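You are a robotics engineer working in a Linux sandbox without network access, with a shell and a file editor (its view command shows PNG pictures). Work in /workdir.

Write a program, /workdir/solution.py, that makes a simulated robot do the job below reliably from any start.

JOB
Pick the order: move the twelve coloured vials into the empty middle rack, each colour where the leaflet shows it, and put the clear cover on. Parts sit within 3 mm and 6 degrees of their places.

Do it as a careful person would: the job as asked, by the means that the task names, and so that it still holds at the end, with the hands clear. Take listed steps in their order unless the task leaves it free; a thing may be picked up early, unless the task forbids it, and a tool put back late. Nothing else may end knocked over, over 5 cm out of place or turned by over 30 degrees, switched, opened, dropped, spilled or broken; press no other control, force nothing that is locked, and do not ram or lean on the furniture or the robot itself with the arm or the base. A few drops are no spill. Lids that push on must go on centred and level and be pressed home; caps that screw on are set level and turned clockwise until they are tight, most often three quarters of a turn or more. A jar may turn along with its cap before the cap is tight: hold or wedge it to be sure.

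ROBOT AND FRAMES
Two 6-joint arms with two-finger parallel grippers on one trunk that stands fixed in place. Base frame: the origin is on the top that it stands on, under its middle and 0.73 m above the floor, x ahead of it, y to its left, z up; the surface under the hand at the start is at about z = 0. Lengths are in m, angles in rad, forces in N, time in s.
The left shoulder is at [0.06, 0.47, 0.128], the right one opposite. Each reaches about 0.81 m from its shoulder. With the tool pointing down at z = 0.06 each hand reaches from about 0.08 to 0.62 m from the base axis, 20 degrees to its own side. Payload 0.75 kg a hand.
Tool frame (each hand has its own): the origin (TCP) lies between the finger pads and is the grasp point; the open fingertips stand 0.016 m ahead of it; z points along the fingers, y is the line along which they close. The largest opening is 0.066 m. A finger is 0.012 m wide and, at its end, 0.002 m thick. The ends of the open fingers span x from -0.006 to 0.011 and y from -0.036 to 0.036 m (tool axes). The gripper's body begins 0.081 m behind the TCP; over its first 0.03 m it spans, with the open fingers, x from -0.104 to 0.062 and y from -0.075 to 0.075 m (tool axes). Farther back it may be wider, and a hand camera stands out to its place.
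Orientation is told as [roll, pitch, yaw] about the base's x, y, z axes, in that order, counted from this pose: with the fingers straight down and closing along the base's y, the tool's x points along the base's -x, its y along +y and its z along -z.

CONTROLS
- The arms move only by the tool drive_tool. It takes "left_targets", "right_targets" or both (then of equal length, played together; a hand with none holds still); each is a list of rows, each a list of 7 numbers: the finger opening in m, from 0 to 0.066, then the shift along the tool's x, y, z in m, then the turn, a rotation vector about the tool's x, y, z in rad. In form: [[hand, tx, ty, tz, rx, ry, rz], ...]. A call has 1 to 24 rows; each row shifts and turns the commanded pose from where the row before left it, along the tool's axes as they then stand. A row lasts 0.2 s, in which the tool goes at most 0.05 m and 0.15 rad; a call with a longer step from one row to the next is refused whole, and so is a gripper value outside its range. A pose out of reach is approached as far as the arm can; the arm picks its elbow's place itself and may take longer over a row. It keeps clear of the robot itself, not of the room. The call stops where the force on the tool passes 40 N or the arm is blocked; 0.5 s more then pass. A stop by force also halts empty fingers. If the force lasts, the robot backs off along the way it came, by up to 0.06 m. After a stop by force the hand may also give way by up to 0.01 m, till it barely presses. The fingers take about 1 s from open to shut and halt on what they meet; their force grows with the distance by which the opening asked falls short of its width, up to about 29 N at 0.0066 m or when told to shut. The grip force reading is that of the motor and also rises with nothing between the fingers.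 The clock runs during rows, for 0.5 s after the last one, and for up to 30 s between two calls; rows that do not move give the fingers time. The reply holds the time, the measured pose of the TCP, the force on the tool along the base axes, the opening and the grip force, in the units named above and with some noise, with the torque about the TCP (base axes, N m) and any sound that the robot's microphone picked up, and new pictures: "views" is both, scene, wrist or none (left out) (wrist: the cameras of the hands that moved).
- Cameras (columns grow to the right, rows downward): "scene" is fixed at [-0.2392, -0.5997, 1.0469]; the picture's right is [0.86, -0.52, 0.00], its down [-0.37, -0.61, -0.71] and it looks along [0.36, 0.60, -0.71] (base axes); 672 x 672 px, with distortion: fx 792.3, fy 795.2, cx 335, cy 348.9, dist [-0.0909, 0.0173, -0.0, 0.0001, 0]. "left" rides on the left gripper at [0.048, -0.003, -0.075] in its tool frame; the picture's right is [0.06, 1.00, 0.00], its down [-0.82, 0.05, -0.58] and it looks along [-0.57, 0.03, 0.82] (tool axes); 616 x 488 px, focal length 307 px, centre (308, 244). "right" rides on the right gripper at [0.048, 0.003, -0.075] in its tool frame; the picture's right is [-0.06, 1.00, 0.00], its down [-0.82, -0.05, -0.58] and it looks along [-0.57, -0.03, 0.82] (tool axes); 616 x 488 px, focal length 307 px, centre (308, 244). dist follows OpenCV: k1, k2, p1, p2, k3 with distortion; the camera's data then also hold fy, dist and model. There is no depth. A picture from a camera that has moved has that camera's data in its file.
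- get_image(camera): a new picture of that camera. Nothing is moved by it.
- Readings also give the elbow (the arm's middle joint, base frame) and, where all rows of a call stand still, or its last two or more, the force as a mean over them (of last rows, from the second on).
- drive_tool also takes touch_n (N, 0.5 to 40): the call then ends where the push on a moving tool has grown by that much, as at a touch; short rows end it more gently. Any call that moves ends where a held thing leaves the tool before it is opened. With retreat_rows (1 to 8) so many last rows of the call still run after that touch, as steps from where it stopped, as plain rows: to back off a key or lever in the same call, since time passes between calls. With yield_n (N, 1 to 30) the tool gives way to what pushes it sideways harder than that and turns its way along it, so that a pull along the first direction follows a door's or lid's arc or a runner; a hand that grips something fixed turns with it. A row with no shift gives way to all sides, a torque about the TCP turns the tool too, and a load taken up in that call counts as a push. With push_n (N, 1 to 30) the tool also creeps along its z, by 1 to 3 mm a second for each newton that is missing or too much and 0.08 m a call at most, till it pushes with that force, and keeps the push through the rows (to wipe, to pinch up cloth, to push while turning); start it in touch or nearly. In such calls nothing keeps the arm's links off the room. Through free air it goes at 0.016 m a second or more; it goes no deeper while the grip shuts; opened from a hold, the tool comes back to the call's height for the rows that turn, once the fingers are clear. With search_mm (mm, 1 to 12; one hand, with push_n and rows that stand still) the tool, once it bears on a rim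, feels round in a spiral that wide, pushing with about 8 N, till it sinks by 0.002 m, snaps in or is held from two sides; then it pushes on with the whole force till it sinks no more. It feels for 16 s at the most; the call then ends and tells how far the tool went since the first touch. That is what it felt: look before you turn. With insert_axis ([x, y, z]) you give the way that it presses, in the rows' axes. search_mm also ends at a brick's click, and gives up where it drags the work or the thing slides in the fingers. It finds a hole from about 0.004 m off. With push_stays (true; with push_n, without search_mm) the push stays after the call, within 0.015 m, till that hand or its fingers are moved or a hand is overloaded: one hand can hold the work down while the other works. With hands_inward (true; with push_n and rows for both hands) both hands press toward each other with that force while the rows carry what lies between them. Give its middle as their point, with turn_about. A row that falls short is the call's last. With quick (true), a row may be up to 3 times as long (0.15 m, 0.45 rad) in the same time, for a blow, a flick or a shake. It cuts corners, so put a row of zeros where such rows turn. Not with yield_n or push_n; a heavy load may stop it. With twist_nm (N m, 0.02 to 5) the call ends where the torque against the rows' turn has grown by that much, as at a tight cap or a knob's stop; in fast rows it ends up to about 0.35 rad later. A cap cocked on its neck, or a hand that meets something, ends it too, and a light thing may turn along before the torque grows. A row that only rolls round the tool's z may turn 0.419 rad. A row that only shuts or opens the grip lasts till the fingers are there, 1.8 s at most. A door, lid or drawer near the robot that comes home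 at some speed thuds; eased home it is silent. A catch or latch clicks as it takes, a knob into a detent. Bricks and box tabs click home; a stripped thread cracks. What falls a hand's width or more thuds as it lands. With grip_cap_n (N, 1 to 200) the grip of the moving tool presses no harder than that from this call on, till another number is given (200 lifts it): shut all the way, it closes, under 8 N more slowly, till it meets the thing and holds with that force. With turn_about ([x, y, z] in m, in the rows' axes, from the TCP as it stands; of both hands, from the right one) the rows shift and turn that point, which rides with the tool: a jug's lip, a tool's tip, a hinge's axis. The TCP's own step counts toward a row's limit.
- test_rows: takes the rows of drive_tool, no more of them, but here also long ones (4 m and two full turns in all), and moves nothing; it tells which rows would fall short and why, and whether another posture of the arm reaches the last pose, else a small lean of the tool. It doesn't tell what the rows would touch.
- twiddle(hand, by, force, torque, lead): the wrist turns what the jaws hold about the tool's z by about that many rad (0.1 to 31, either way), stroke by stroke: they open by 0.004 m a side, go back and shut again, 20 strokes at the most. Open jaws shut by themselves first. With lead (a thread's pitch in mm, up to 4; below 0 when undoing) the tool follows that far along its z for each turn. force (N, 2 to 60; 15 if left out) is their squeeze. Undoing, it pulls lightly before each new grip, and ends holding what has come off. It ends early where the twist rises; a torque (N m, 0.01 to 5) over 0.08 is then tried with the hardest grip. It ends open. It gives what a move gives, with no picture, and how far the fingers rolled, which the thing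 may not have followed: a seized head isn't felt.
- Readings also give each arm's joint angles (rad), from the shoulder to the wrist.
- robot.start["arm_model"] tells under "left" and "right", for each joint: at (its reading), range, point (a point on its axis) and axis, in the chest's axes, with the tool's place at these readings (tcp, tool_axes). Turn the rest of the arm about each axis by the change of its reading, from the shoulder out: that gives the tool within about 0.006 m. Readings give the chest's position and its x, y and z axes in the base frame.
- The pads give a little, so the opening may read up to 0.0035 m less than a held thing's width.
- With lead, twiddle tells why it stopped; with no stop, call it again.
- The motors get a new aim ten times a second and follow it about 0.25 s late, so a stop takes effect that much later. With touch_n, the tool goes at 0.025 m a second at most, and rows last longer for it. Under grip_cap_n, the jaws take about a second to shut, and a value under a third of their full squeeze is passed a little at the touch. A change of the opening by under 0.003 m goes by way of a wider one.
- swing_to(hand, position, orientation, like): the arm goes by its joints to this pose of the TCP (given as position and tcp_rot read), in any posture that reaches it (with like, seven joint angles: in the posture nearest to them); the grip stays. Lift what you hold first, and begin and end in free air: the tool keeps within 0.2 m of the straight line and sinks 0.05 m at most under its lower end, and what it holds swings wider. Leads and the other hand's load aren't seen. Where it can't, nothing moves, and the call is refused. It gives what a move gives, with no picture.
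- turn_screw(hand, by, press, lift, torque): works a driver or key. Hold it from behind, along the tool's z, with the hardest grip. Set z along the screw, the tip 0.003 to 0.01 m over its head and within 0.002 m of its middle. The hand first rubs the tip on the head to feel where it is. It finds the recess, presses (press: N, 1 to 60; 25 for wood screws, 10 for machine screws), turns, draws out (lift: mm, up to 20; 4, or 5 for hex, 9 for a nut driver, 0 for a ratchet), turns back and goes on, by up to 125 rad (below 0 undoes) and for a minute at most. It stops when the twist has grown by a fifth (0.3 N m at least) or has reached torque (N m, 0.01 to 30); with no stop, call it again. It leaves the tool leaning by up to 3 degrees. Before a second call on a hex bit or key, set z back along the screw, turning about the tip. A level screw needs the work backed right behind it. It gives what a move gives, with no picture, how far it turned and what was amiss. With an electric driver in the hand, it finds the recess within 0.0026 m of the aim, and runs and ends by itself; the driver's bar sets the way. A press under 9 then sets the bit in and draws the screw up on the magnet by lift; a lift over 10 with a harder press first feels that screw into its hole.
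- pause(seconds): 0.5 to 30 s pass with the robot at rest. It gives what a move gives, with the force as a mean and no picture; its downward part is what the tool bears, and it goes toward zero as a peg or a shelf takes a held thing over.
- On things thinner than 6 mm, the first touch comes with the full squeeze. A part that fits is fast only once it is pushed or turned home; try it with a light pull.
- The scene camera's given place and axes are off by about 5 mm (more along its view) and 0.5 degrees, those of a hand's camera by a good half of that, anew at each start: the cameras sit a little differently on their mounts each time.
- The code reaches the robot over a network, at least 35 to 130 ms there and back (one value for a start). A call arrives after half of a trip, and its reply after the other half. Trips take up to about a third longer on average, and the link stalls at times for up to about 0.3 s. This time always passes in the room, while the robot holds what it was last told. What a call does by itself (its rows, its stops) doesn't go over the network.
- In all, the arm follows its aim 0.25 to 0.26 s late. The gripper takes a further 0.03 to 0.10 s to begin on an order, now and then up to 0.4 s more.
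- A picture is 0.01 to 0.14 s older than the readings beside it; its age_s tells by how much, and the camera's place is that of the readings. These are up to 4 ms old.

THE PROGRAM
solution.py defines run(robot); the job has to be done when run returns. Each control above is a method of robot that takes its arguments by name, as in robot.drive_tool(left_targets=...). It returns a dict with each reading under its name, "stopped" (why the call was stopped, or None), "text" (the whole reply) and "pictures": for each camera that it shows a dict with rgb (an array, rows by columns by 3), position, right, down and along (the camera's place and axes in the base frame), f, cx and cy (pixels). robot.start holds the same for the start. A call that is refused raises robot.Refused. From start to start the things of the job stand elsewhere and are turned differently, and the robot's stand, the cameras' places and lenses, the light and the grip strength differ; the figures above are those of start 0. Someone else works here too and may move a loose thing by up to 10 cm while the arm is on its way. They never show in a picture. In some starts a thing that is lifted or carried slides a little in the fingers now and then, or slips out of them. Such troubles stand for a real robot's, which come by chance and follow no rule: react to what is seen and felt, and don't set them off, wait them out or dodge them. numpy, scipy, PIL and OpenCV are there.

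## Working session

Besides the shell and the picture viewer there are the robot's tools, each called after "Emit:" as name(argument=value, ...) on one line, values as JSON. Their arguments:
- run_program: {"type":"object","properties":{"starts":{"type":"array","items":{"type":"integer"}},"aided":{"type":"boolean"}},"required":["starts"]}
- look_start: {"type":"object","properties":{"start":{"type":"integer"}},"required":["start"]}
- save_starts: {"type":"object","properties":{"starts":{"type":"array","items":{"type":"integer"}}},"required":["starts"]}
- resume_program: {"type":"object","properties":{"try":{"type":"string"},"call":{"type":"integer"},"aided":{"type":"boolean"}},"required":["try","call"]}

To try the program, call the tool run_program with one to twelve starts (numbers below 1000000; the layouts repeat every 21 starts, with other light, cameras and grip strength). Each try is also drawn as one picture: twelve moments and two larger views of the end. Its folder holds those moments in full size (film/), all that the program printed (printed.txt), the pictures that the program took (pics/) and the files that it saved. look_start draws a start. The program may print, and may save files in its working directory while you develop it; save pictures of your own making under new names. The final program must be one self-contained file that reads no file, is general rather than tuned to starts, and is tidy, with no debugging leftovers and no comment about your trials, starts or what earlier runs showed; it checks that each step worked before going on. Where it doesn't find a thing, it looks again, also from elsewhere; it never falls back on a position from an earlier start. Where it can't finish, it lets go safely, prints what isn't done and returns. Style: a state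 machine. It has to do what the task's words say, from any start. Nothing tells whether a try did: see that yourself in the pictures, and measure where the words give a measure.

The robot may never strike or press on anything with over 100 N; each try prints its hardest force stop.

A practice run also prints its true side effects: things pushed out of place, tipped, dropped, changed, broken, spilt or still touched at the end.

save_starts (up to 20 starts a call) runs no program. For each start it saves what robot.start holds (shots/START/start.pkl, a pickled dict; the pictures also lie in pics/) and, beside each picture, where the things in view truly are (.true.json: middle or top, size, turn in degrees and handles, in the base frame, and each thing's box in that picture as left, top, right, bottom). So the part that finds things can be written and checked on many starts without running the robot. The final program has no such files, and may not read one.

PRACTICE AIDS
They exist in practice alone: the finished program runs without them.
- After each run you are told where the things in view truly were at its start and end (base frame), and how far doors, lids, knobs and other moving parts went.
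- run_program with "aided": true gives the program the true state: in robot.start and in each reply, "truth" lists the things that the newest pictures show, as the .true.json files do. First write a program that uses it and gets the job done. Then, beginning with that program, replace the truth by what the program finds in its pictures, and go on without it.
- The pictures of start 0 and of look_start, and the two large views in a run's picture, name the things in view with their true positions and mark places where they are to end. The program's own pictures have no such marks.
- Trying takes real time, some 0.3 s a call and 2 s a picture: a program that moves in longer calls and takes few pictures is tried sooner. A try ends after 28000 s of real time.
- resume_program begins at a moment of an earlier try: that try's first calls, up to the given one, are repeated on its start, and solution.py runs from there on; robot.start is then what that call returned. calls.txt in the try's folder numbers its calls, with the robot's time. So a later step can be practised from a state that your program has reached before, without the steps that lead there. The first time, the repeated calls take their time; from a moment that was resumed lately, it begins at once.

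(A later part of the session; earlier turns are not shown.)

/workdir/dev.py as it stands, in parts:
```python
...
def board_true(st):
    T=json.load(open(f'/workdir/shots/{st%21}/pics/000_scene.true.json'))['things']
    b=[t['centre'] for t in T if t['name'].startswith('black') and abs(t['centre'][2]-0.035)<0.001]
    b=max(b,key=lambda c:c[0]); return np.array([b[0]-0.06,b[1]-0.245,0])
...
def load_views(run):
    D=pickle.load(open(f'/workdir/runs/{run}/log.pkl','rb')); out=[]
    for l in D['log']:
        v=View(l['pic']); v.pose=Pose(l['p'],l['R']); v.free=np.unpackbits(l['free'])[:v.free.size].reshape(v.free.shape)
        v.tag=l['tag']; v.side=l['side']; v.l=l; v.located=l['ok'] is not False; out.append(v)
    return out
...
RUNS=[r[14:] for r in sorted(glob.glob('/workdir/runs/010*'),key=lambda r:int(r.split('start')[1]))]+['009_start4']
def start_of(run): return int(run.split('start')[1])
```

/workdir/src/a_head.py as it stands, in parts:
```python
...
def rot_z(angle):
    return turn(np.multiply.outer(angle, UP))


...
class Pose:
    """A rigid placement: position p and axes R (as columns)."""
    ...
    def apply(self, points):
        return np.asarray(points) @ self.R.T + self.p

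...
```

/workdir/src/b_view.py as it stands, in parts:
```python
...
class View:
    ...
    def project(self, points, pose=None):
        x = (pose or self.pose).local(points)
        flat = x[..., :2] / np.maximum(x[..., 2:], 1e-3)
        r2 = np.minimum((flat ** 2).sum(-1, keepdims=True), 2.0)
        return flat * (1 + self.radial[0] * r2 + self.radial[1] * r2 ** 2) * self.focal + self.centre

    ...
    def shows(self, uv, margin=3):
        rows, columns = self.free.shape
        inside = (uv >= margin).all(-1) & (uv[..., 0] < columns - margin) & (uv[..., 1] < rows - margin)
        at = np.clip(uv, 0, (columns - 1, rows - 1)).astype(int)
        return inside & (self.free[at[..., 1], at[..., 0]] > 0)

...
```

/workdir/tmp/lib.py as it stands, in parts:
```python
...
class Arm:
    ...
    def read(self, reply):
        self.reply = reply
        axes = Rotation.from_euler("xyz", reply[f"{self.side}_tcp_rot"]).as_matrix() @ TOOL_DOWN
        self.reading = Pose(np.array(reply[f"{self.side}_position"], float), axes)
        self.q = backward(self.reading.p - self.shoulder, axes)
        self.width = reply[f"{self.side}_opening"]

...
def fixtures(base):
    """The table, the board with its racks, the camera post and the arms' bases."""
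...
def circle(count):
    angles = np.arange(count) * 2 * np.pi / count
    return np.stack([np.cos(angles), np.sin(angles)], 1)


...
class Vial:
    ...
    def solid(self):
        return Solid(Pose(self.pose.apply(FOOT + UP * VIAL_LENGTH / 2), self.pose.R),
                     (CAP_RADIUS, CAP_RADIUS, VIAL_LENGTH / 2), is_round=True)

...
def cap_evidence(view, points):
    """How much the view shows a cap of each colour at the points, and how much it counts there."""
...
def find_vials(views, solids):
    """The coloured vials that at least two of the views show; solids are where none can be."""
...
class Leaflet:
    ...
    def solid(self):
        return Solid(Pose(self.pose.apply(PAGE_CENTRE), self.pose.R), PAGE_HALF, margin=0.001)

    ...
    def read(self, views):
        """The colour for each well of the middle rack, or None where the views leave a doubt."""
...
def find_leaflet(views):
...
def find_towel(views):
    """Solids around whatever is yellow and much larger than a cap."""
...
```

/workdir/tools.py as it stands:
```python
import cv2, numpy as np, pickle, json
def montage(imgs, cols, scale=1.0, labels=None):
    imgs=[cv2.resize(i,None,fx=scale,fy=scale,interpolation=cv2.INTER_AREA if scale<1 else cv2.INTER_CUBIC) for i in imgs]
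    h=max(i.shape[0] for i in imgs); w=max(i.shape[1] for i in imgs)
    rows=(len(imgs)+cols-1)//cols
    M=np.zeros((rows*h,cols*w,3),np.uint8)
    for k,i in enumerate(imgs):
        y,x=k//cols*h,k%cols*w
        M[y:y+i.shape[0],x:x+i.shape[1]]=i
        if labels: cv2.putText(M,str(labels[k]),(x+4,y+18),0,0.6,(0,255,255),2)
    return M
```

```bash
cd /workdir && cat dev.py build.py exp/h.py exp/e6.py exp/e4.py exp/e5.py tmp/fv.py tmp/show.py tmp/fl.py
```

```text
import glob,pickle,json,sys,time
def load(*extra):
    src=''.join(open(f).read() for f in sorted(glob.glob('/workdir/src/*.py')))
    open('/workdir/tmp/lib.py','w').write(src)
    sys.path.insert(0,'/workdir/tmp')
load()
from lib import *
from tools import montage
np.set_printoptions(precision=2,suppress=True,linewidth=200)
def board_true(st):
    T=json.load(open(f'/workdir/shots/{st%21}/pics/000_scene.true.json'))['things']
    b=[t['centre'] for t in T if t['name'].startswith('black') and abs(t['centre'][2]-0.035)<0.001]
    b=max(b,key=lambda c:c[0]); return np.array([b[0]-0.06,b[1]-0.245,0])
def draw_loc(v,s=1):
    im=cv2.resize(v.rgb[...,::-1],None,fx=s,fy=s,interpolation=cv2.INTER_CUBIC).copy()
    if hasattr(v,'debug'):
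        m,k,o,w,a=v.debug
        for uv,ok,ww in zip(v.project(m),a,w):
            cv2.circle(im,tuple(np.rint((uv+.5)*s-.5).astype(int).tolist()),2,(0,255,0) if ok else (0,0,255) if ww>.2 else (255,0,255),-1)
    return im
def load_views(run):
    D=pickle.load(open(f'/workdir/runs/{run}/log.pkl','rb')); out=[]
    for l in D['log']:
        v=View(l['pic']); v.pose=Pose(l['p'],l['R']); v.free=np.unpackbits(l['free'])[:v.free.size].reshape(v.free.shape)
        v.tag=l['tag']; v.side=l['side']; v.l=l; v.located=l['ok'] is not False; out.append(v)
    return out
def truth(st):
    out=[]
    for s in (st%21,st%21+21):
      for c in ('scene','left','right'):
        try: T=json.load(open(f'/workdir/shots/{s}/pics/000_{c}.true.json'))['things']
        except FileNotFoundError: continue
        for t in T:
            p=np.array(t['centre'])-board_true(st)
            if not any(o['name']==t['name'] and np.linalg.norm(o['p']-p)<0.004 for o in out): out.append(dict(t,p=p))
    if st%21==19: out.append(dict(name='yellow capped vial',p=np.array([0.487,-0.116,0.024])-board_true(19),tilt=0,yaw=0))
    return out
RUNS=[r[14:] for r in sorted(glob.glob('/workdir/runs/010*'),key=lambda r:int(r.split('start')[1]))]+['009_start4']
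def start_of(run): return int(run.split('start')[1])
import glob,sys
src=''.join(open(f).read() for f in sorted(glob.glob('/workdir/src/*.py')))
for f in sys.argv[1:]: src+='\n\n'+open(f).read()
open('/workdir/solution.py','w').write(src)
compile(src,'solution.py','exec')
print(len(src.splitlines()),'lines')
import pickle, json, time, traceback
LOG=[]; OUT=open('out.txt','w')
np.set_printoptions(precision=2,suppress=True,linewidth=200)
def say(*a):
    print(*a,file=OUT,flush=True)
def tool_axes(yaw,tilt):
    return rot_z(yaw)@rot_y(-tilt)@TOOL_DOWN
def tip_pose(tip,yaw,tilt,point=FINGERTIP):
    R=tool_axes(yaw,tilt); return Pose(np.array(tip,float)-R@point,R)
def things(r):
    t=r.get('truth') or []
    return t['things'] if isinstance(t,dict) else t
def shot(A,tag,locate=True):
    r=A.reply
    if not (r.get('pictures') and A.side in r['pictures']):
        g=A.robot.get_image(camera=A.side); r=dict(r); r['pictures']=g['pictures']; r['truth']=g.get('truth'); A.reply=r
    v=A.picture(); ok=A.locate(v,[]) if locate else None
    say(tag,A.side,'t',r.get('time'),'loc',ok,getattr(v,'innovation',np.zeros(6))*1000,'tip',A.tool.apply(FINGERTIP)*1000,'w',A.width,r.get(A.side+'_grip_force'),'F',r.get(A.side+'_wrist_force'))
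    LOG.append(dict(tag=tag,side=A.side,pic=r['pictures'][A.side],p=v.pose.p,R=v.pose.R,free=np.packbits(v.free),tool=(A.tool.p,A.tool.R),mount=(A.mount.p,A.mount.R),width=A.width,truth=things(r),ok=ok,q=A.q))
    v.truth=things(r)
    return v
def nearest(v,p,name='vial'):
    c=[t for t in v.truth if name in t['name']]
    if not c: return None
    return min(c,key=lambda t:np.linalg.norm(np.array(t['centre'])-BOARD-p))
def dump():
    pickle.dump(dict(log=LOG,board=BOARD),open('log.pkl','wb'))
def board_true(st):
    T=json.load(open(f'/workdir/shots/{st%21}/pics/000_scene.true.json'))['things']
    b=[t['centre'] for t in T if t['name'].startswith('black') and abs(t['centre'][2]-0.035)<0.001]
    b=max(b,key=lambda c:c[0]); return np.array([b[0]-0.06,b[1]-0.245,0])
def go(A,pose,pace=0.04,look=False,**k):
    s=A.move(pose,pace,look,**k)
    if s: say('STOP',s,A.reply.get('text'))
    return s
def over(A,pose,z=0.13,look=False):
    t=A.tool
    if t.p[2]<z-0.005: go(A,Pose(np.r_[t.p[:2],z],t.R),0.025)
    go(A,Pose(np.r_[pose.p[:2],max(z,pose.p[2])],pose.R),look=bool(look and pose.p[2]>=z))
    if pose.p[2]<z: go(A,pose,0.02,look)
def survey(A,poses):
    views=[]
    for p,yaw,tilt in poses:
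        go(A,tip_pose(p,yaw,tilt),look=True); views.append(shot(A,'survey',False))
    say('mount',A.calibrate_mount(views),A.mount.p*1000)
    for v,l in zip(views,LOG[-len(views):]):
        say('loc',A.locate(v,[]),getattr(v,'innovation',np.zeros(6))*1000); l['p'],l['R']=v.pose.p,v.pose.R
import os
ST=int(os.getcwd().split('start')[-1])
BOARD=board_true(ST)
def truth(st):
    out=[]
    for s in (st%21,st%21+21):
      for c in ('scene','left','right'):
        try: T=json.load(open(f'/workdir/shots/{s}/pics/000_{c}.true.json'))['things']
        except FileNotFoundError: continue
        for t in T:
            p=np.array(t['centre'])-board_true(st)
            if not any(o['name']==t['name'] and np.linalg.norm(o['p']-p)<0.004 for o in out): out.append(dict(t,p=p))
    return out
def run(robot):
    L,R=Arm(robot,'left'),Arm(robot,'right')
    try:
        pickle.dump(robot.start,open('start.pkl','wb'))
        L.base=R.base=find_board([View(robot.start['pictures']['scene'])])
        say('board err',(L.base.inverse().p-BOARD)*1000)
        Rl=rot_y(np.radians(30))
        S=fixtures(L.base)+[Solid(Pose(np.array([0.155,0,0])+Rl@[0.05,0,0.15],Rl),(0.05,0.35,0.15)),upright((0,0),(0.2,0.35),0.068),upright((-0.03,-0.465),(.12,.12),0.095)]
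        H=hand_spheres(0.066)
        def park(A):
            sg=1 if A is L else -1
            travel(A,Pose(A.base.apply([0.25,sg*0.47,0.22]),A.base.R@tool_axes(0,0)),S,H)
        park(L)
        for A,sg in ((R,-1),(L,1)):
            views=[]
            for x,y in ((0,.12),(-.13,.12),(-.13,.30),(0,.30),(.13,.30),(.13,.10)):
                P=viewpoint(A,np.array([x,sg*y,0.02]),0.27,S,H)
                if P is None: say('no view',x,y); continue
                travel(A,P,S,H,True); views.append(shot(A,'survey',False))
            say('mount',A.calibrate_mount(views),A.mount.p*1000)
            for v,l in zip(views,LOG[-len(views):]):
                l['ok']=A.locate(v,[]); say('loc',l['ok'],getattr(v,'innovation',np.zeros(6))*1000,v.debug[4].mean().round(2),len(v.debug[4])); l['p'],l['R']=v.pose.p,v.pose.R
            for t in truth(ST):
                if 'white' in t['name'] or not ('vial' in t['name'] or 'cover' in t['name']) or t['p'][1]*sg<0: continue
                P=viewpoint(A,t['p']+[0,0,.01],0.17,S,H,heading=-sg*0.5)
                if P is None: say('no view',t); continue
                travel(A,P,S,H,True); shot(A,'close'); LOG[-1]['target']=t
            park(A)
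    except Exception: say(traceback.format_exc()); print(traceback.format_exc())
    finally: dump()
BOARD=board_true(0)
def pick(A,xy,top,yaw,tilt,depth,cap=None):
    P=lambda z:tip_pose([xy[0],xy[1],z],yaw,tilt)
    A.opening=0.026
    over(A,P(top+0.03),look=True); shot(A,'hover')
    go(A,P(top+0.006),0.012,look=True); shot(A,'near')
    say('settle',A.settle(P(top+0.004)))
    go(A,P(top-depth),0.006); say('settle',A.settle(P(top-depth)))
    v=shot(A,'down'); say(nearest(v,np.r_[xy,top-.024]))
    A.grip(0.0,look=True,**({'grip_cap_n':cap} if cap else {})); v=shot(A,'shut'); say(nearest(v,np.r_[xy,top-.024]))
    hold=A.tool.local([xy[0],xy[1],top-0.048]); say('foot in hand',hold*1000)
    go(A,P(top+0.04),0.01,look=True); v=shot(A,'lift'); t=nearest(v,A.tool.p); say(t, A.tool.local(np.array(t['centre'])-BOARD)*1000)
    return hold
def place(A,hold,well,yaw,tilt):
    P=lambda z:tip_pose([*WELLS[well],z],yaw,tilt,hold)
    over(A,P(0.066),look=True); shot(A,'above')
    go(A,P(0.042),0.012,look=True); shot(A,'low')
    say('settle',A.settle(P(0.037),point=hold)); v=shot(A,'aligned'); say(nearest(v,A.tool.p),WELLS[well]+BOARD[:2])
    go(A,P(0.014),0.004,look=True); v=shot(A,'in'); say(nearest(v,A.tool.p))
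    A.grip(0.022,look=True); v=shot(A,'released'); say(nearest(v,A.tool.p))
    go(A,P(0.06),0.012,look=True); v=shot(A,'up'); say(nearest(v,np.r_[WELLS[well],.035]))
def run(robot):
    L,R=Arm(robot,'left'),Arm(robot,'right')
    L.base=R.base=Pose(-BOARD,np.eye(3))
    try:
        survey(R,[([0.0,-0.12,0.2],0.3,0),([-0.1,-0.15,0.18],0.6,-0.1),([-0.06,-0.3,0.18],1.0,0),([-0.03,-0.05,0.15],0.9,0.15)])
        go(R,tip_pose([-0.04,-0.42,0.2],0.5,0))
        survey(L,[([0.0,0.25,0.2],-0.3,0),([-0.1,0.2,0.18],-0.6,-0.1),([-0.06,0.3,0.18],-1.0,0),([-0.03,0.05,0.15],-0.9,0.15)])
        h=pick(L,np.array([0.323,0.275])-BOARD[:2],0.059,-0.7,0,0.011); place(L,h,1,-0.9,0)
        h=pick(L,np.array([0.433,0.291])-BOARD[:2],0.048,-0.4,0,0.018,cap=10); place(L,h,0,-0.9,0)
        over(L,tip_pose([-0.03,0.25,0.15],-0.7,0))
        h=pick(R,np.array([0.363,-0.187])-BOARD[:2],0.056,0.7,0.45,0.013); place(R,h,3,1.05,0.45)
        # cover
        c=np.array([0.2,-0.083])-BOARD[:2]; yaw=np.radians(-29)
        P=lambda z:tip_pose([*c,z],yaw,0)
        R.opening=0.04
        over(R,P(0.15),look=True); shot(R,'cover0')
        over(R,P(0.1),look=True); shot(R,'cover1')
        go(R,P(0.075),0.01,look=True); shot(R,'cover2'); R.settle(P(0.07)); go(R,P(0.057),0.005); R.settle(P(0.057)); shot(R,'cover3')
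        R.grip(0,look=True); v=shot(R,'cover shut'); say(nearest(v,R.tool.p,'cover'))
        go(R,P(0.13),0.01,look=True); v=shot(R,'cover lift'); say(nearest(v,R.tool.p,'cover'))
        go(R,P(0.058),0.01,look=True); v=shot(R,'cover down'); say(nearest(v,R.tool.p,'cover'))
        R.grip(0.04); go(R,P(0.13),0.01,look=True); v=shot(R,'cover left'); say(nearest(v,R.tool.p,'cover'))
    except Exception: say(traceback.format_exc())
    finally: dump()
import os
ST=int(os.getcwd().split('start')[-1])
BOARD=board_true(0)
def nudge(A,shift):
    pose=Pose(*forward(A.command)[:2]); sh,_=A.frames()
    d=sh.R.T@shift
    n=int(np.linalg.norm(d)/0.01)+1
    r=A.robot.drive_tool(**{A.side+'_targets':[[A.opening,*map(float,pose.R.T@d/n),0,0,0]]*n},views='none'); A.read(r)
    A.command=backward(pose.p+d,pose.R)
def trial(A,P,hold,mode):
    go(A,P(0.10)); go(A,P(0.075),0.012); go(A,P(0.062),0.012)
    out=[]
    def miss(z): return P(z).apply(hold)-A.tool.apply(hold)
    def rt(m):
        u=unit((A.tool.p-A.frames()[0].p)*[1,1,0]); return np.array([m@u,np.cross(u,m)[2],m[2]])*1000
    out.append(rt(miss(0.062)))
    for k in range(5):
        z=0.06
        m=miss(z)
        if mode==0: go(A,P(z))
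        elif mode==1: nudge(A,m*[1,1,0])
        elif mode==2: nudge(A,m*[1,1,0]+[0,0,-0.003])
        elif mode==3: nudge(A,m*[1.3,1.3,0])
        out.append(rt(miss(z)))
    nudge(A,np.array([0,0,-0.006])); out.append(rt(miss(z)))
    out=np.array(out); say('mode',mode,'rad',out[:,0],'tan',out[:,1],'z',out[:,2].round(0))
def pick(A,xy,top,yaw,tilt,depth,cap=None):
    P=lambda z:tip_pose([xy[0],xy[1],z],yaw,tilt)
    A.opening=0.026
    over(A,P(top+0.02),look=True); shot(A,'hover')
    go(A,P(top+0.004),0.012)
    for k in range(3): nudge(A,(P(0).apply(FINGERTIP)-A.tool.apply(FINGERTIP))*[1,1,0])
    for k in range(3): nudge(A,(P(top-depth).apply(FINGERTIP)-A.tool.apply(FINGERTIP)))
    A.grip(0.0,look=True); v=shot(A,'shut')
    hold=A.tool.local([xy[0],xy[1],top-0.048]); say('foot in hand',hold*1000); hold[1]=0
    go(A,P(top+0.04),0.01,look=True); v=shot(A,'lift')
    return hold
def run(robot):
    L,R=Arm(robot,'left'),Arm(robot,'right')
    L.base=R.base=Pose(-BOARD,np.eye(3))
    try:
        go(R,tip_pose([-0.04,-0.42,0.2],0.5,0))
        survey(L,[([0.0,0.25,0.2],-0.3,0),([-0.1,0.2,0.18],-0.6,-0.1),([-0.06,0.3,0.18],-1.0,0),([-0.03,0.05,0.15],-0.9,0.15)])
        if ST==0:
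            hold=np.array([0.0033,0,0.05])
            for rep in range(2):
              for well,yaw,tilt in ((0,-0.9,0),(7,-1.0,0.2),(9,-0.7,0.1)):
                for mode in range(4):
                    trial(L,lambda z:tip_pose([*WELLS[well],z],yaw,tilt,hold),hold,mode)
        else:
            A=L; depth=0.011 if ST==21 else 0.019
            hold=pick(L,np.array([0.323,0.275])-BOARD[:2],0.059,-0.7,0,depth)
            for off in ((0,0),(2,0),(0,2),(-2,0),(0,-2),(2,2),(3,0),(0,3),(-3,0),(0,-3),(4,0),(0,-4),(5,0),(7,0)):
                w=WELLS[5]+np.array(off)/1000
                P=lambda z:tip_pose([*w,z],-0.9,0,hold)
                over(A,P(0.055),look=True); v=shot(A,'above')
                go(A,P(0.040),0.012)
                for k in range(4): nudge(A,(P(0).apply(hold)-A.tool.apply(hold))*[1,1,0])
                tr=[A.tool.apply(hold)-np.r_[WELLS[5],0]]; F=[]
                for k in range(4):
                    nudge(A,np.array([0,0,-0.006])); tr.append(A.tool.apply(hold)-np.r_[WELLS[5],0]); F.append(A.reply['left_wrist_force'][2])
                v=shot(A,'in'); t=nearest(v,A.tool.p)
                say('OFF',off,(np.array(tr)*1000).round(1).tolist(),F,t['tilt'],A.tool.local(np.array(t['centre'])-BOARD)*1000)
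                go(A,P(0.05),0.01)
    except Exception: say(traceback.format_exc())
    finally: dump()
import sys; sys.path.insert(0,'/workdir')
from dev import *
def report(run,V,found,verbose=True):
    T=[t for t in truth(start_of(run)) if 'vial' in t['name'] and 'white' not in t['name']]
    used=set(); good=[]
    for t in T:
        c=[(np.linalg.norm(v.solid().pose.p-t['p']),i) for i,v in enumerate(found) if COLOURS[v.colour] in t['name']]
        d,i=min(c,default=(1,0))
        if d>0.012: print('  MISS',t['name'],t['p']*1000,t['tilt'],round(d*1000)); continue
        used.add(i); v=found[i]; tilt=np.degrees(np.arccos(v.axis[2])); good.append(v.scores)
        if d>0.002 or abs(tilt-t['tilt'])>4 or v.scores[0]<.45 or v.scores[1]<.45: print('  weak',t['name'],t['p']*1000,(v.solid().pose.p-t['p'])*1000,t['tilt'],round(tilt),v.scores)
    for i,v in enumerate(found):
        if i not in used: print('  FALSE',COLOURS[v.colour],v.pose.p*1000,v.axis,v.scores)
    return good
if __name__=='__main__':
  G=[]
  for run in (sys.argv[1:] or RUNS):
    V=[v for v in load_views(run) if v.tag=='survey']; t=time.time()
    found=find_vials(V,fixtures(Pose(-board_true(start_of(run)),np.eye(3))))
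    print(run,len(found),round(time.time()-t,1)); G+=report(run,V,found)
  print(np.percentile(G,[0,5,50],axis=0))
import sys; sys.path.insert(0,'/workdir')
from tools import *
D=pickle.load(open(sys.argv[1]+'/log.pkl','rb'))['log']
idx=eval(sys.argv[2]); cols=int(sys.argv[3]) if len(sys.argv)>3 else 3; sc=float(sys.argv[4]) if len(sys.argv)>4 else 1
crop=eval(sys.argv[5]) if len(sys.argv)>5 else (0,0,1000,1000)
cv2.imwrite('/workdir/tmp/a.png',montage([np.ascontiguousarray(np.asarray(D[i]['pic']['rgb'])[crop[1]:crop[3],crop[0]:crop[2],::-1]) for i in idx],cols,sc,[f"{i} {D[i]['tag']}" for i in idx]))
import sys; sys.path.insert(0,'/workdir')
from dev import *
for run in RUNS:
    V=[v for v in load_views(run) if v.tag=='survey']; t=time.time()
    L=find_leaflet(V); t1=time.time()
    if L is None: print(run,'none'); continue
    r=L.read(V); d=np.sort(L.debug,1)
    T=find_towel(V)
    print(run,L.pose.p*1000,np.degrees(Rotation.from_matrix(L.pose.R).as_euler('xyz')),np.array(find_leaflet.debug),None if r is None else ''.join('RYGK'[i] for i in r),d[:,-1].min().round(2),d[:,-2].max().round(2),round(t1-t,1),round(time.time()-t1,1))
    if start_of(run)<8: print('   ',[((s.pose.p*1000).round().tolist(),np.round(np.array(s.half[:2])*1000).tolist()) for s in T])
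```

View /workdir/start0/pics/000_scene.png

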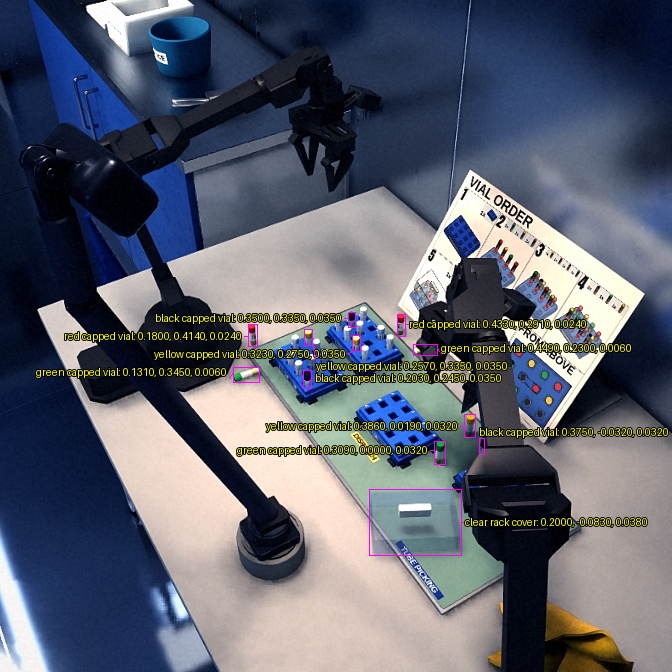

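```bash
cd /workdir && python3 - <<'E'
import re
s=open('tmp/fv.py').read()
s=s.replace("found=find_vials(V,fixtures(Pose(-board_true(start_of(run)),np.eye(3))))","found=find_vials(V,fixtures(Pose(-board_true(start_of(run)),np.eye(3)))+[find_leaflet(V).solid()]+find_towel(V))")
open('tmp/fv.py','w').write(s)
E
python3 tmp/fv.py
```

```text
010_start0 16 3.5
  weak green capped vial [-159.  255.    6.] [-0.87  0.09  2.35] 89 92 [0.77 0.99 0.8 ]
  FALSE black [ 210.56 -115.54   41.  ] [0. 0. 1.] [0.63 0.27 0.62]
  FALSE black [224.22 -49.47  62.08] [-0.17  0.98  0.11] [0.6  0.67 0.23]
  FALSE black [  61.11 -290.19   23.85] [-0.8  -0.57  0.18] [0.39 0.32 0.42]
  FALSE green [218.38 101.48  64.  ] [-0.53 -0.84  0.08] [0.26 0.44 0.32]
010_start2 14 3.1
  MISS yellow capped vial [-33. 245.  35.] 0 90
  FALSE black [201.   -89.91  41.03] [-0. -0.  1.] [0.63 0.33 0.42]
  FALSE yellow [196.36 -25.51  36.48] [0.42 0.52 0.74] [0.28 0.28 0.73]
  FALSE black [ 194.73 -164.02   21.26] [-0.98  0.06 -0.21] [0.26 0.3  0.2 ]
010_start7 19 3.3
  FALSE black [199.21 -51.28  59.53] [-0.38  0.88  0.29] [0.68 0.52 0.18]
  FALSE green [182.61 -55.19  36.44] [0.38 0.1  0.92] [0.64 0.28 0.71]
  FALSE black [ 183.89 -120.59   40.97] [-0.  0.  1.] [0.4  0.31 0.44]
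  FALSE red [197.05 -88.72  59.21] [-0.07 -1.    0.06] [0.34 0.49 0.2 ]
  FALSE black [  -4.01 -198.49   62.45] [-0.24  0.89  0.38] [0.31 0.32 0.54]
  FALSE black [ 177.83 -160.03   20.42] [ 0.97 -0.06 -0.23] [0.29 0.18 0.17]
  FALSE red [316.4   10.81  14.08] [ 0.77 -0.59  0.24] [0.27 0.29 0.37]
010_start8 13 3.1
  weak yellow capped vial [ 33. 185.  35.] [ 2.6   0.61 -0.34] 0 5 [0.53 0.67 0.2 ]
  MISS green capped vial [-109.  277.   32.] 0 209
  MISS red capped vial [-87. 245.  35.] 0 177
  FALSE black [-109.77  290.16   25.61] [-0.61  0.65  0.45] [0.5  0.2  0.25]
  FALSE black [-87.99 184.45  38.14] [-0.7  -0.24  0.67] [0.44 0.33 0.32]
  FALSE black [ -43.42 -285.58   67.26] [-0.97 -0.24  0.09] [0.35 0.2  0.45]
010_start10 15 2.9
  weak green capped vial [-159.  244.    6.] [-0.27 -0.35  1.28] 89 93 [0.77 0.9  0.8 ]
  FALSE green [190.47 -59.39  38.55] [0.31 0.19 0.93] [0.6  0.35 0.6 ]
  FALSE green [296.34 -61.48   8.61] [-0.81 -0.58 -0.04] [0.4  0.31 0.14]
  FALSE black [ 190.09 -166.58   23.93] [-0.79 -0.5  -0.34] [0.39 0.24 0.24]
010_start11 14 3.0
  MISS yellow capped vial [-33. 245.  35.] 0 90
  weak green capped vial [-148.  257.   11.] [-0.32 -0.19  1.23] 100 105 [0.77 0.94 0.78]
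  MISS red capped vial [-153.  273.   24.] 0 14
  FALSE red [-151.88  272.33   42.39] [-0.54  0.42  0.72] [0.77 0.57 0.54]
  FALSE yellow [ 194.49 -204.56   61.92] [-0.02  0.99 -0.17] [0.34 0.29 0.49]
  FALSE black [ 173.02 -246.17   22.46] [-0.87 -0.43 -0.24] [0.27 0.18 0.21]
  FALSE black [ -41.21 -305.48   52.99] [-0.99 -0.15  0.07] [0.27 0.33 0.78]
010_start14 12 2.7
  MISS black capped vial [ 158. -156.   15.] 66 26
  FALSE black [ 176.61 -156.98   20.94] [0.07 1.   0.03] [0.71 0.46 0.44]
010_start15 19 3.3
  weak black capped vial [ 60. 245.  35.] [-0.2   0.13  0.03] 0 0 [0.43 0.84 1.  ]
  weak yellow capped vial [-33. 245.  35.] [0.22 0.   0.04] 0 0 [0.5  0.44 1.  ]
  MISS black capped vial [-117.  142.   32.] 0 205
  FALSE black [ 207.03 -149.01   41.  ] [0. 0. 1.] [0.61 0.29 0.34]
  FALSE black [ 218.8  -224.55   36.33] [-0.79 -0.5  -0.34] [0.4  0.22 0.34]
  FALSE black [209.38  14.46  50.41] [-0.97  0.04 -0.22] [0.38 0.45 0.42]
  FALSE green [ 208.39 -116.57   41.08] [-0. -0.  1.] [0.38 0.33 0.36]
  FALSE black [ 227.51 -220.7    20.41] [-0.87 -0.47 -0.16] [0.38 0.21 0.3 ]
  FALSE black [ 172.02 -186.7    30.77] [ 0.66 -0.02  0.75] [0.33 0.3  0.65]
  FALSE black [ 186.61 -177.45   49.46] [0.11 0.74 0.67] [0.27 0.19 0.34]
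  FALSE black [ 214.14 -227.72   63.47] [-0.79 -0.5  -0.34] [0.26 0.21 0.43]
010_start16 18 3.2
  FALSE green [ 210.73 -138.45   41.01] [-0.  0.  1.] [0.73 0.3  0.54]
  FALSE black [-142.78  155.7    21.76] [ 0.14 -0.83 -0.54] [0.59 0.45 0.54]
  FALSE red [ 224.45 -172.87   61.84] [-0.46 -0.81  0.35] [0.36 0.5  0.19]
  FALSE black [ 220.54 -243.1    22.42] [-0.83 -0.47 -0.29] [0.3  0.19 0.29]
  FALSE black [ 104.13 -104.91   28.06] [-0.08  0.93 -0.35] [0.27 0.28 0.42]
  FALSE black [-18.25 203.64  55.37] [-0.35  0.1   0.93] [0.26 0.21 0.34]
010_start17 16 3.1
  MISS red capped vial [-117.  205.   32.] 0 247
  MISS yellow capped vial [  70. -277.   32.] 0 27
  FALSE green [212.75 -68.93  62.39] [-0.03  1.   -0.01] [0.68 0.53 0.18]
  FALSE black [ 200.44 -133.37   40.09] [0.39 0.3  0.87] [0.66 0.4  0.49]
  FALSE yellow [  71.6  -277.86   47.72] [-0.8   0.55 -0.25] [0.63 0.4  0.68]
  FALSE yellow [ -53.59 -348.78    8.39] [ 0.71  0.71 -0.05] [0.55 0.25 0.16]
  FALSE black [ 198.49 -206.36   22.02] [-0.83 -0.47 -0.29] [0.33 0.24 0.26]
  FALSE black [ 215.06 -208.14   32.76] [-0.8  -0.54 -0.26] [0.33 0.26 0.34]
010_start19 18 3.4
  weak yellow capped vial [-33. 245.  35.] [ 0.43 -0.2   0.18] 0 0 [0.39 0.69 1.  ]
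  MISS red capped vial [  0. -87.  32.] 0 381
  MISS green capped vial [  22. -115.   32.] 0 26
  FALSE green [  22.06 -113.61   49.88] [ 0.58 -0.81 -0.04] [0.86 0.34 0.78]
  FALSE black [207.75 -95.1   40.98] [-0.01  0.    1.  ] [0.68 0.36 0.66]
  FALSE yellow [-112.64 -402.71    3.3 ] [0.99 0.02 0.16] [0.53 0.31 0.21]
  FALSE black [208.18 -63.04  69.23] [-0.36  0.91  0.22] [0.47 0.66 0.25]
  FALSE black [  27.01 -127.52   19.41] [0.53 0.6  0.6 ] [0.31 0.35 0.6 ]
  FALSE green [216.55  92.39  61.3 ] [-0.18  0.96 -0.23] [0.3  0.49 0.38]
  FALSE black [ 171.83 -182.99   47.78] [0.67 0.69 0.26] [0.26 0.31 0.34]
  FALSE black [ 191.13 -173.64   34.05] [0.64 0.67 0.37] [0.25 0.16 0.27]
010_start20 14 3.1
  weak black capped vial [-159.  170.    6.] [ 0.19  0.4  -0.01] 89 102 [0.77 0.8  0.78]
  FALSE green [199.   -55.42  37.32] [0.54 0.32 0.78] [0.67 0.4  0.7 ]
  FALSE yellow [ 212.2  -120.04   62.55] [-0.31  0.94 -0.12] [0.32 0.27 0.3 ]
009_start4 14 3.1
  FALSE red [ 196.   -161.62   61.74] [-0.06 -1.    0.05] [0.33 0.5  0.24]
  FALSE black [  27.46 -127.11   27.94] [-0.28 -0.89 -0.36] [0.26 0.27 0.36]
[[0.39 0.44 0.18]
 [0.53 0.67 0.25]
 [0.77 0.88 0.78]]
```

```bash
cd /workdir && python3 - <<'E'
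from dev import *
V=load_views('010_start14')
for i,v in enumerate(V): print(i,v.tag,v.side,v.located,v.l.get('target',{}).get('name'),v.l.get('target',{}).get('tilt'))
E
python3 tmp/show.py runs/010_start14 "[0,1,4,5]" 2 1
```

```text
0 survey right True None None
1 survey right True None None
2 survey right True None None
3 survey right True None None
4 survey right True None None
5 survey right True None None
6 close right False black capped vial 66
7 close right True red capped vial 0
8 close right True green capped vial 0
9 close right True yellow capped vial 89
10 close right True clear rack cover 5
11 survey left True None None
12 survey left True None None
13 survey left True None None
14 survey left True None None
15 survey left True None None
16 survey left True None None
17 close left False red capped vial 77
18 close left True black capped vial 0
19 close left True green capped vial 0
20 close left True yellow capped vial 0
21 close left True yellow capped vial 0
22 close left True green capped vial 0
23 close left True red capped vial 89
24 close left True black capped vial 0
```

View /workdir/tmp/a.png

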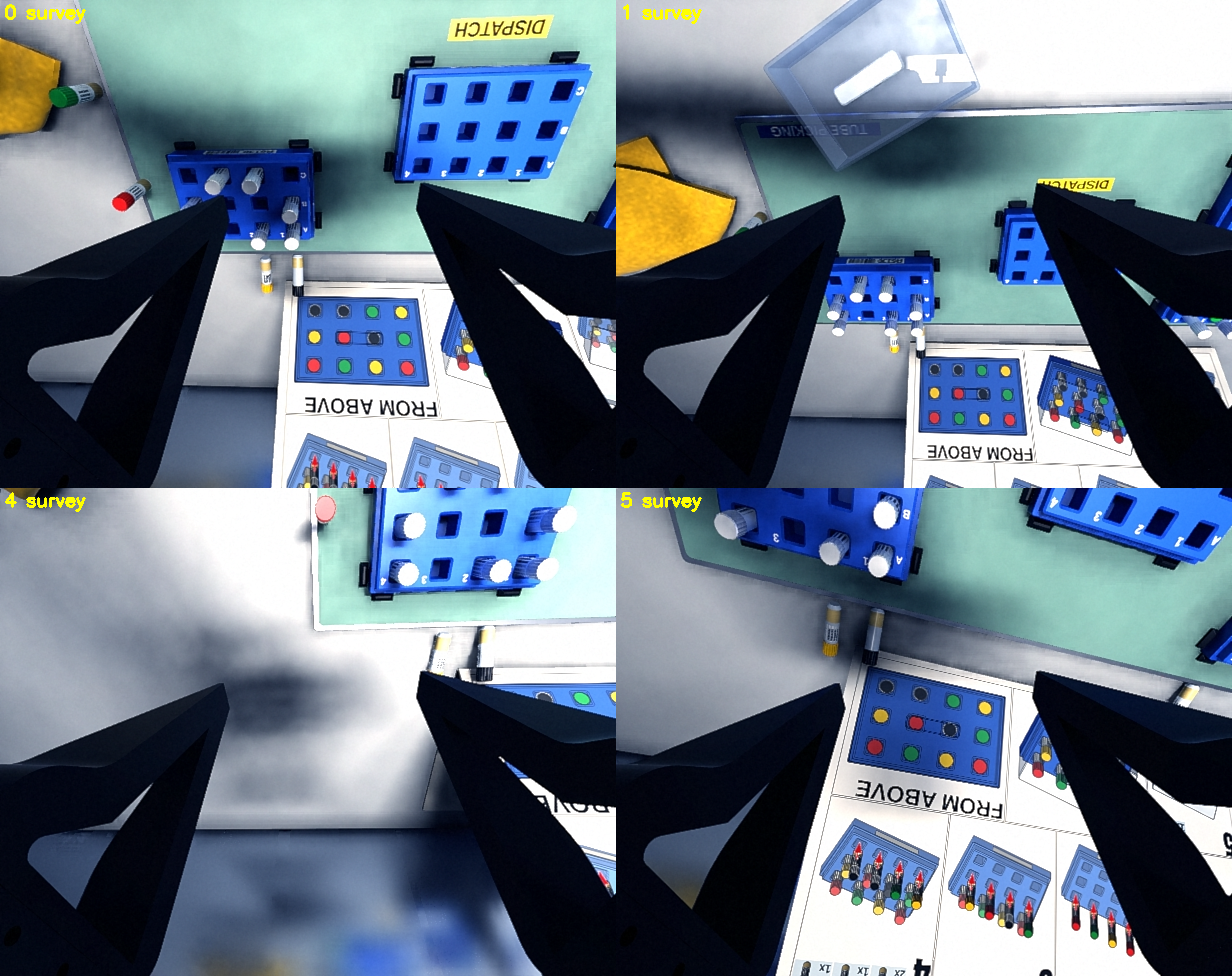

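```bash
cd /workdir && cat > tmp/crop.py <<'E'
import sys; sys.path.insert(0,'/workdir')
from dev import *
def crops(items,tags=('survey',),half=30,s=2.5,maxn=8):
    rows=[]
    for run,p in items:
        V=[v for v in load_views(run) if v.tag in tags]; p=np.array(p)/1000; row=[]
        for i,v in enumerate(V):
            uv=v.project(p)
            if not v.shows(uv) : continue
            im=cv2.getRectSubPix(v.rgb[...,::-1].copy(),(2*half,2*half),tuple(map(float,uv)))
            im=cv2.resize(im,None,fx=s,fy=s,interpolation=cv2.INTER_CUBIC)
            e,w=cap_evidence(v,p)
            cv2.putText(im,f'{i} {"RYGK"[e.argmax()]}{e.max():.2f} w{w:.1f}',(2,12),0,0.4,(255,0,255),1); cv2.circle(im,(int(half*s),int(half*s)),1,(255,0,255),-1); row.append(im)
        row=(row+[np.zeros_like(row[0])]*maxn)[:maxn]; rows.append(np.hstack(row))
    cv2.imwrite('/workdir/tmp/a.png',np.vstack(rows))
if __name__=='__main__':
    crops([('010_start2',(-33,245,52)),('010_start8',(-109,277,49)),('010_start8',(-87,245,52)),('010_start11',(-33,245,52)),('010_start15',(-117,142,49)),('010_start17',(-117,205,49)),('010_start19',(0,-87,49))],maxn=7)
E
python3 tmp/crop.py
```

```text
Traceback (most recent call last):
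  File "/workdir/tmp/crop.py", line 17, in <module>
    crops([('010_start2',(-33,245,52)),('010_start8',(-109,277,49)),('010_start8',(-87,245,52)),('010_start11',(-33,245,52)),('010_start15',(-117,142,49)),('010_start17',(-117,205,49)),('010_start19',(0,-87,49))],maxn=7)
    ~~~~~^^^^^^^^^^^^^^^^^^^^^^^^^^^^^^^^^^^^^^^^^^^^^^^^^^^^^^^^^^^^^^^^^^^^^^^^^^^^^^^^^^^^^^^^^^^^^^^^^^^^^^^^^^^^^^^^^^^^^^^^^^^^^^^^^^^^^^^^^^^^^^^^^^^^^^^^^^^^^^^^^^^^^^^^^^^^^^^^^^^^^^^^^^^^^^^^^^^^^^^^^^^^^^^^^^^
  File "/workdir/tmp/crop.py", line 14, in crops
    row=(row+[np.zeros_like(row[0])]*maxn)[:maxn]; rows.append(np.hstack(row))
                            ~~~^^^
IndexError: list index out of range
```

View /workdir/tmp/a.png

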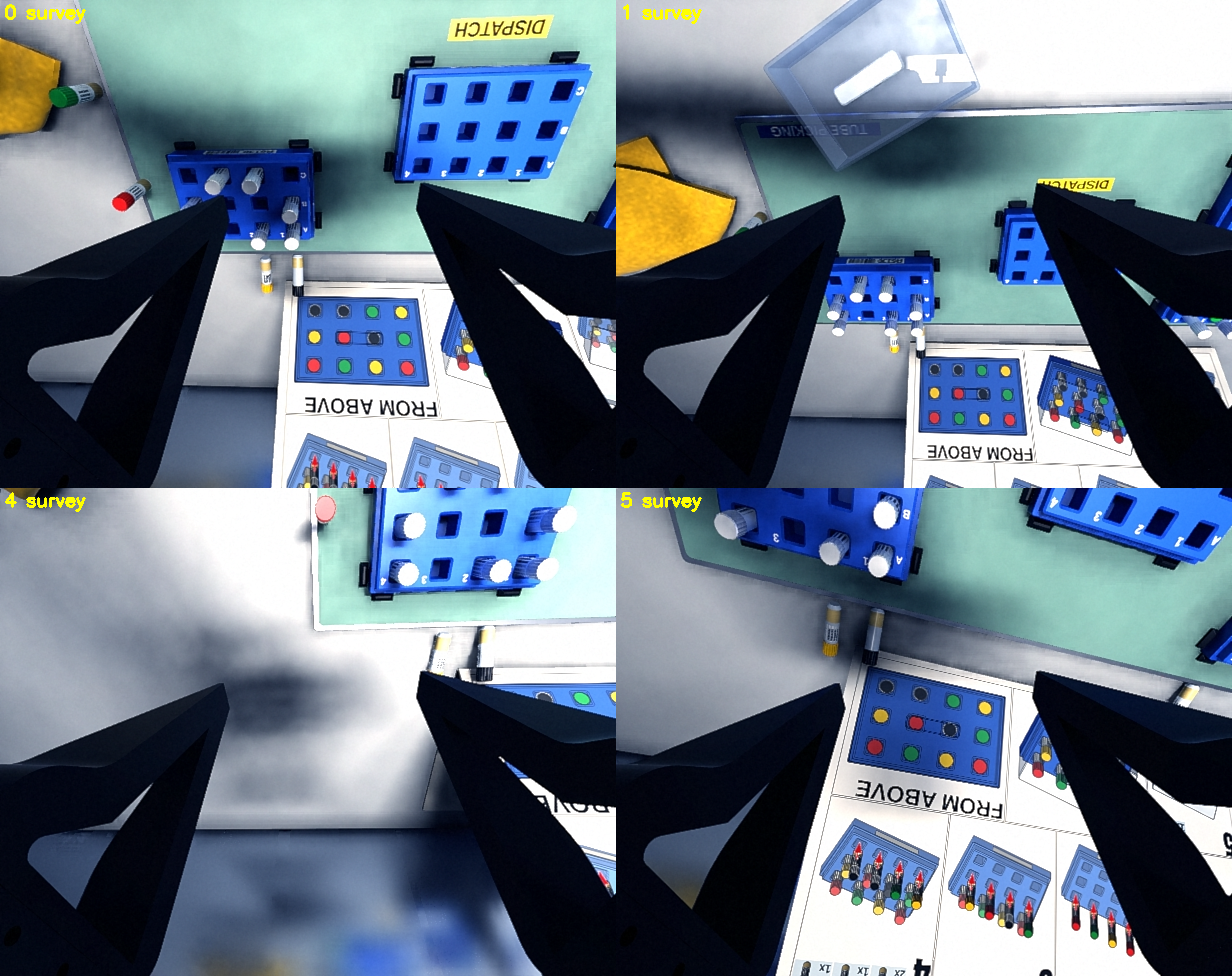

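```bash
cd /workdir && sed -i 's/row=(row+\[np.zeros_like(row\[0\])\]\*maxn)/row=(row+[np.zeros((int(2*half*s),int(2*half*s),3),np.uint8)]*maxn)/' tmp/crop.py && python3 tmp/crop.py
```

```text
(no output)
```

View /workdir/tmp/a.png

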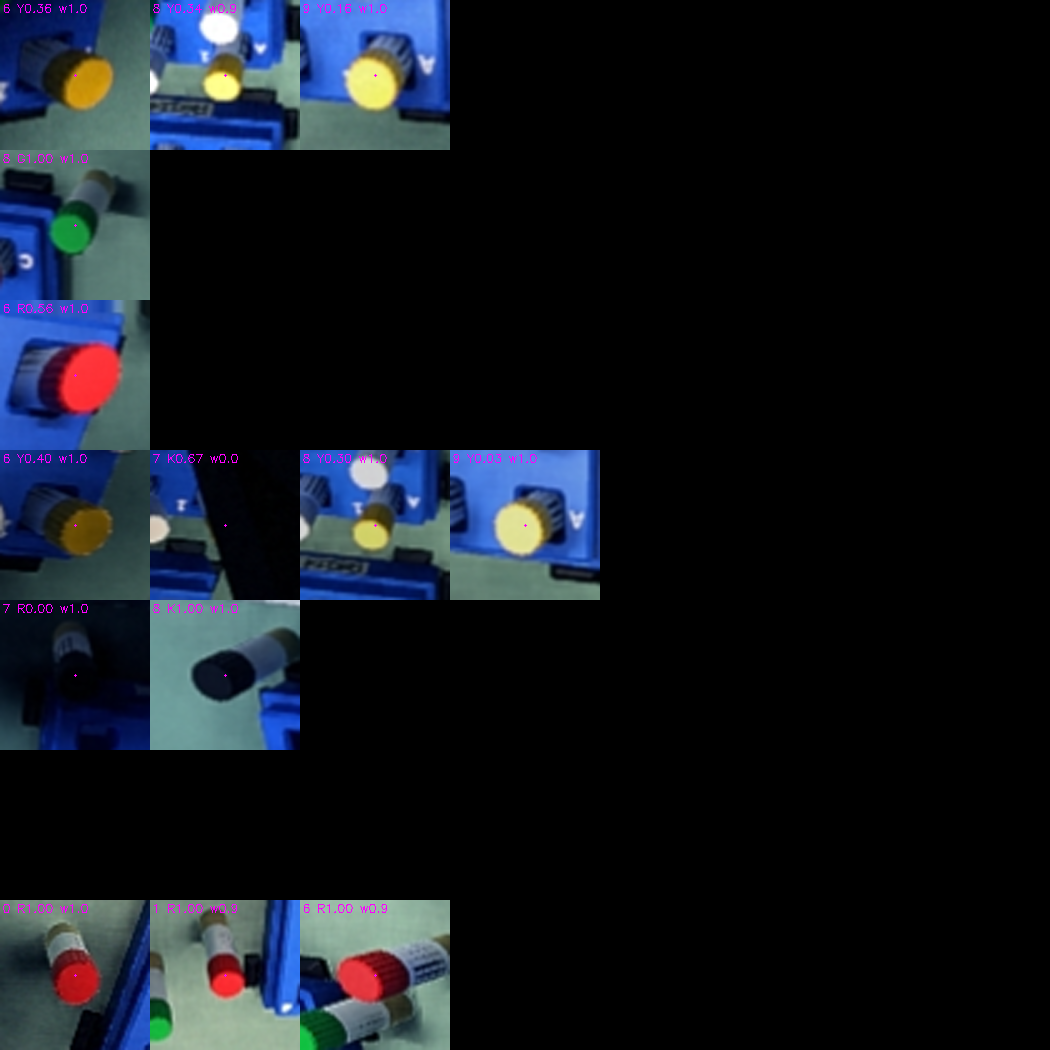

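```bash
cd /workdir && python3 - <<'E'
from dev import *
ims=[];lab=[]
for run in RUNS[:12]:
    for v in load_views(run):
        t=v.l.get('target')
        if t and 'cover' in t['name']:
            uv=v.project(t['p']); 
            ims.append(cv2.resize(cv2.getRectSubPix(v.rgb[...,::-1].copy(),(380,300),(308.,150.)),None,fx=1,fy=1)); lab.append(run[4:]); print(run,t['p']*1000,t['yaw'],t['tilt'],t['size'],v.located)
cv2.imwrite('tmp/a.png',montage(ims,4,1,lab))
E
```

```text
010_start0 [ -90. -173.   38.] -29.0 0 [0.128, 0.086, 0.059] True
010_start2 [ -95. -185.   38.] 100.0 0 [0.128, 0.086, 0.059] True
010_start7 [ -83. -181.   38.] -98.0 0 [0.128, 0.086, 0.059] True
010_start8 [-107. -166.   38.] 142.0 0 [0.128, 0.086, 0.059] True
010_start10 [-127. -253.   36.] -92.0 6 [0.128, 0.086, 0.059] True
010_start11 [-105. -213.   38.] -85.0 0 [0.128, 0.086, 0.059] True
010_start14 [-164. -175.   35.] -63.0 5 [0.128, 0.086, 0.059] True
010_start15 [ -92. -207.   38.] 142.0 0 [0.128, 0.086, 0.059] True
010_start16 [ -84. -251.   38.] -111.0 0 [0.128, 0.086, 0.059] True
010_start17 [ -80. -200.   38.] 57.0 0 [0.128, 0.086, 0.059] True
010_start19 [ -89. -242.   38.] 33.0 0 [0.128, 0.086, 0.059] True
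010_start20 [-113. -258.   38.] -155.0 0 [0.128, 0.086, 0.059] True
```

View /workdir/tmp/a.png

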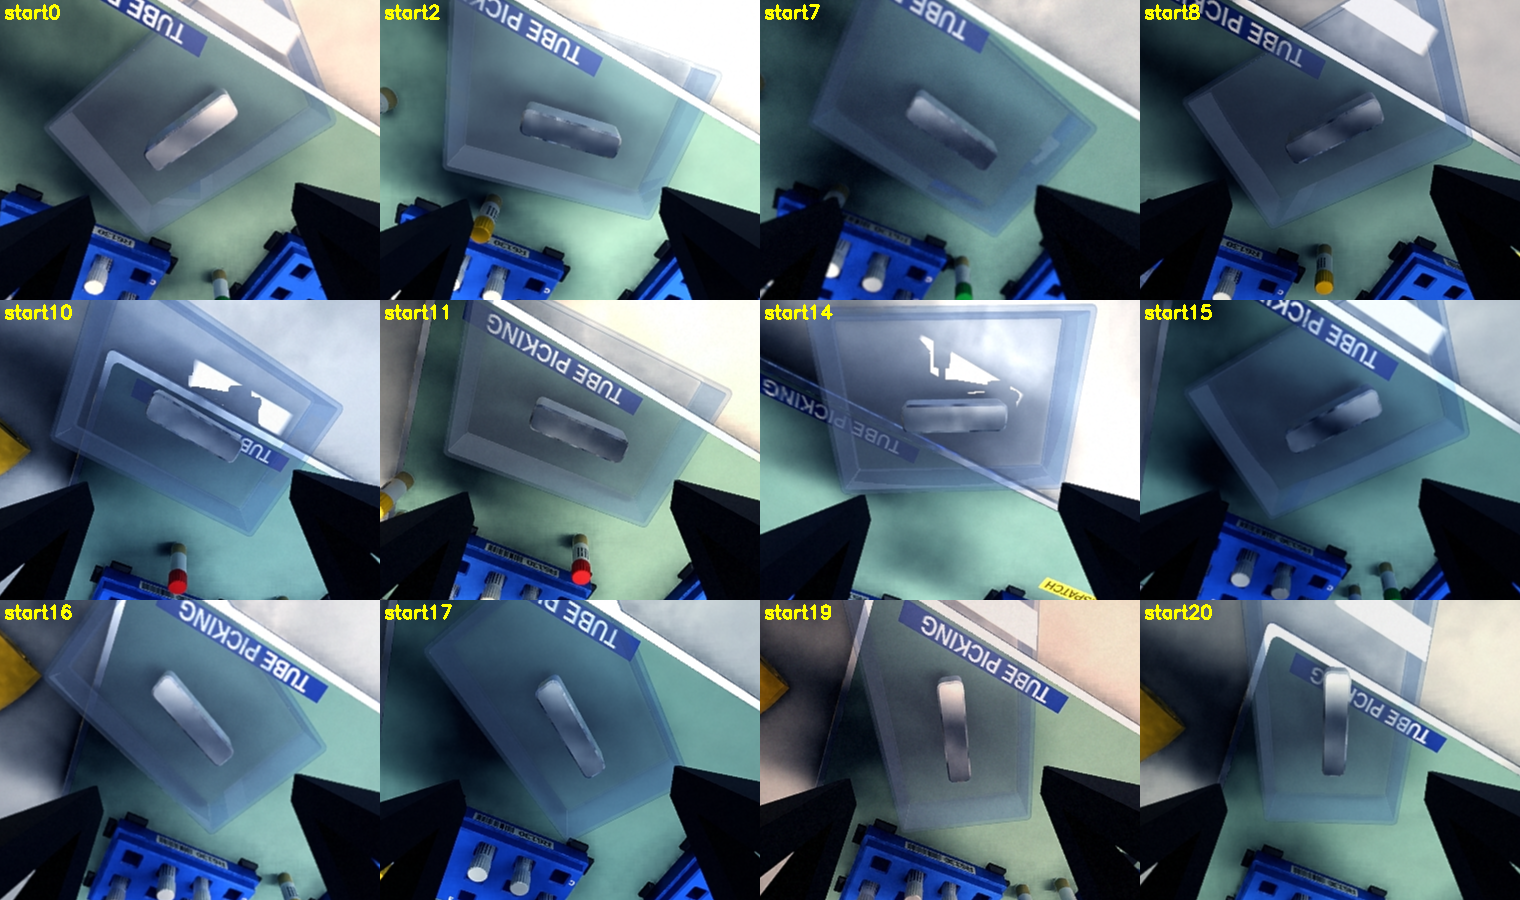

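```bash
cd /workdir && cat > tmp/cv.py <<'E'
import sys; sys.path.insert(0,'/workdir')
from dev import *
def box(im,v,pose,half,z0,z1,s,off,col):
    c=np.array([[x*half[0],y*half[1],z] for z in (z0,z1) for x,y in ((1,1),(1,-1),(-1,-1),(-1,1))])
    uv=(v.project(pose.apply(c))-off+.5)*s-.5
    for a,b in [(i,(i+1)%4) for i in range(4)]+[(4+i,4+(i+1)%4) for i in range(4)]+[(i,i+4) for i in range(4)]:
        for t in np.linspace(0,1,7): cv2.circle(im,tuple(np.rint(uv[a]+t*(uv[b]-uv[a])).astype(int).tolist()),1,col,-1)
if __name__=='__main__':
  ims=[]
  for run,k in (('010_start0','c'),('010_start2','c'),('010_start11',0),('010_start17',1)):
    V=load_views(run); vc=[v for v in V if 'cover' in v.l.get('target',{}).get('name','')][0]; t=vc.l['target']; v=vc if k=='c' else V[k]
    pose=Pose(t['p']-[0,0,0.0295],rot_z(np.radians(t['yaw'])))
    W=360 if k=='c' else 240; s=720/W
    off=np.clip(np.rint(v.project(t['p'])-[W/2,W*0.4]).astype(int),0,(616-W,200)); im=cv2.resize(v.rgb[off[1]:off[1]+int(W*.8),off[0]:off[0]+W,::-1],None,fx=s,fy=s,interpolation=cv2.INTER_CUBIC)
    box(im,v,pose,(0.064,0.043),0,0.045,s,off,(0,0,255)); box(im,v,pose,(0.022,0.005),0.045,0.059,s,off,(0,255,0)); ims.append(im)
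  cv2.imwrite('/workdir/tmp/a.png',montage(ims,2,1))
E
python3 tmp/cv.py
```

```text
(no output)
```

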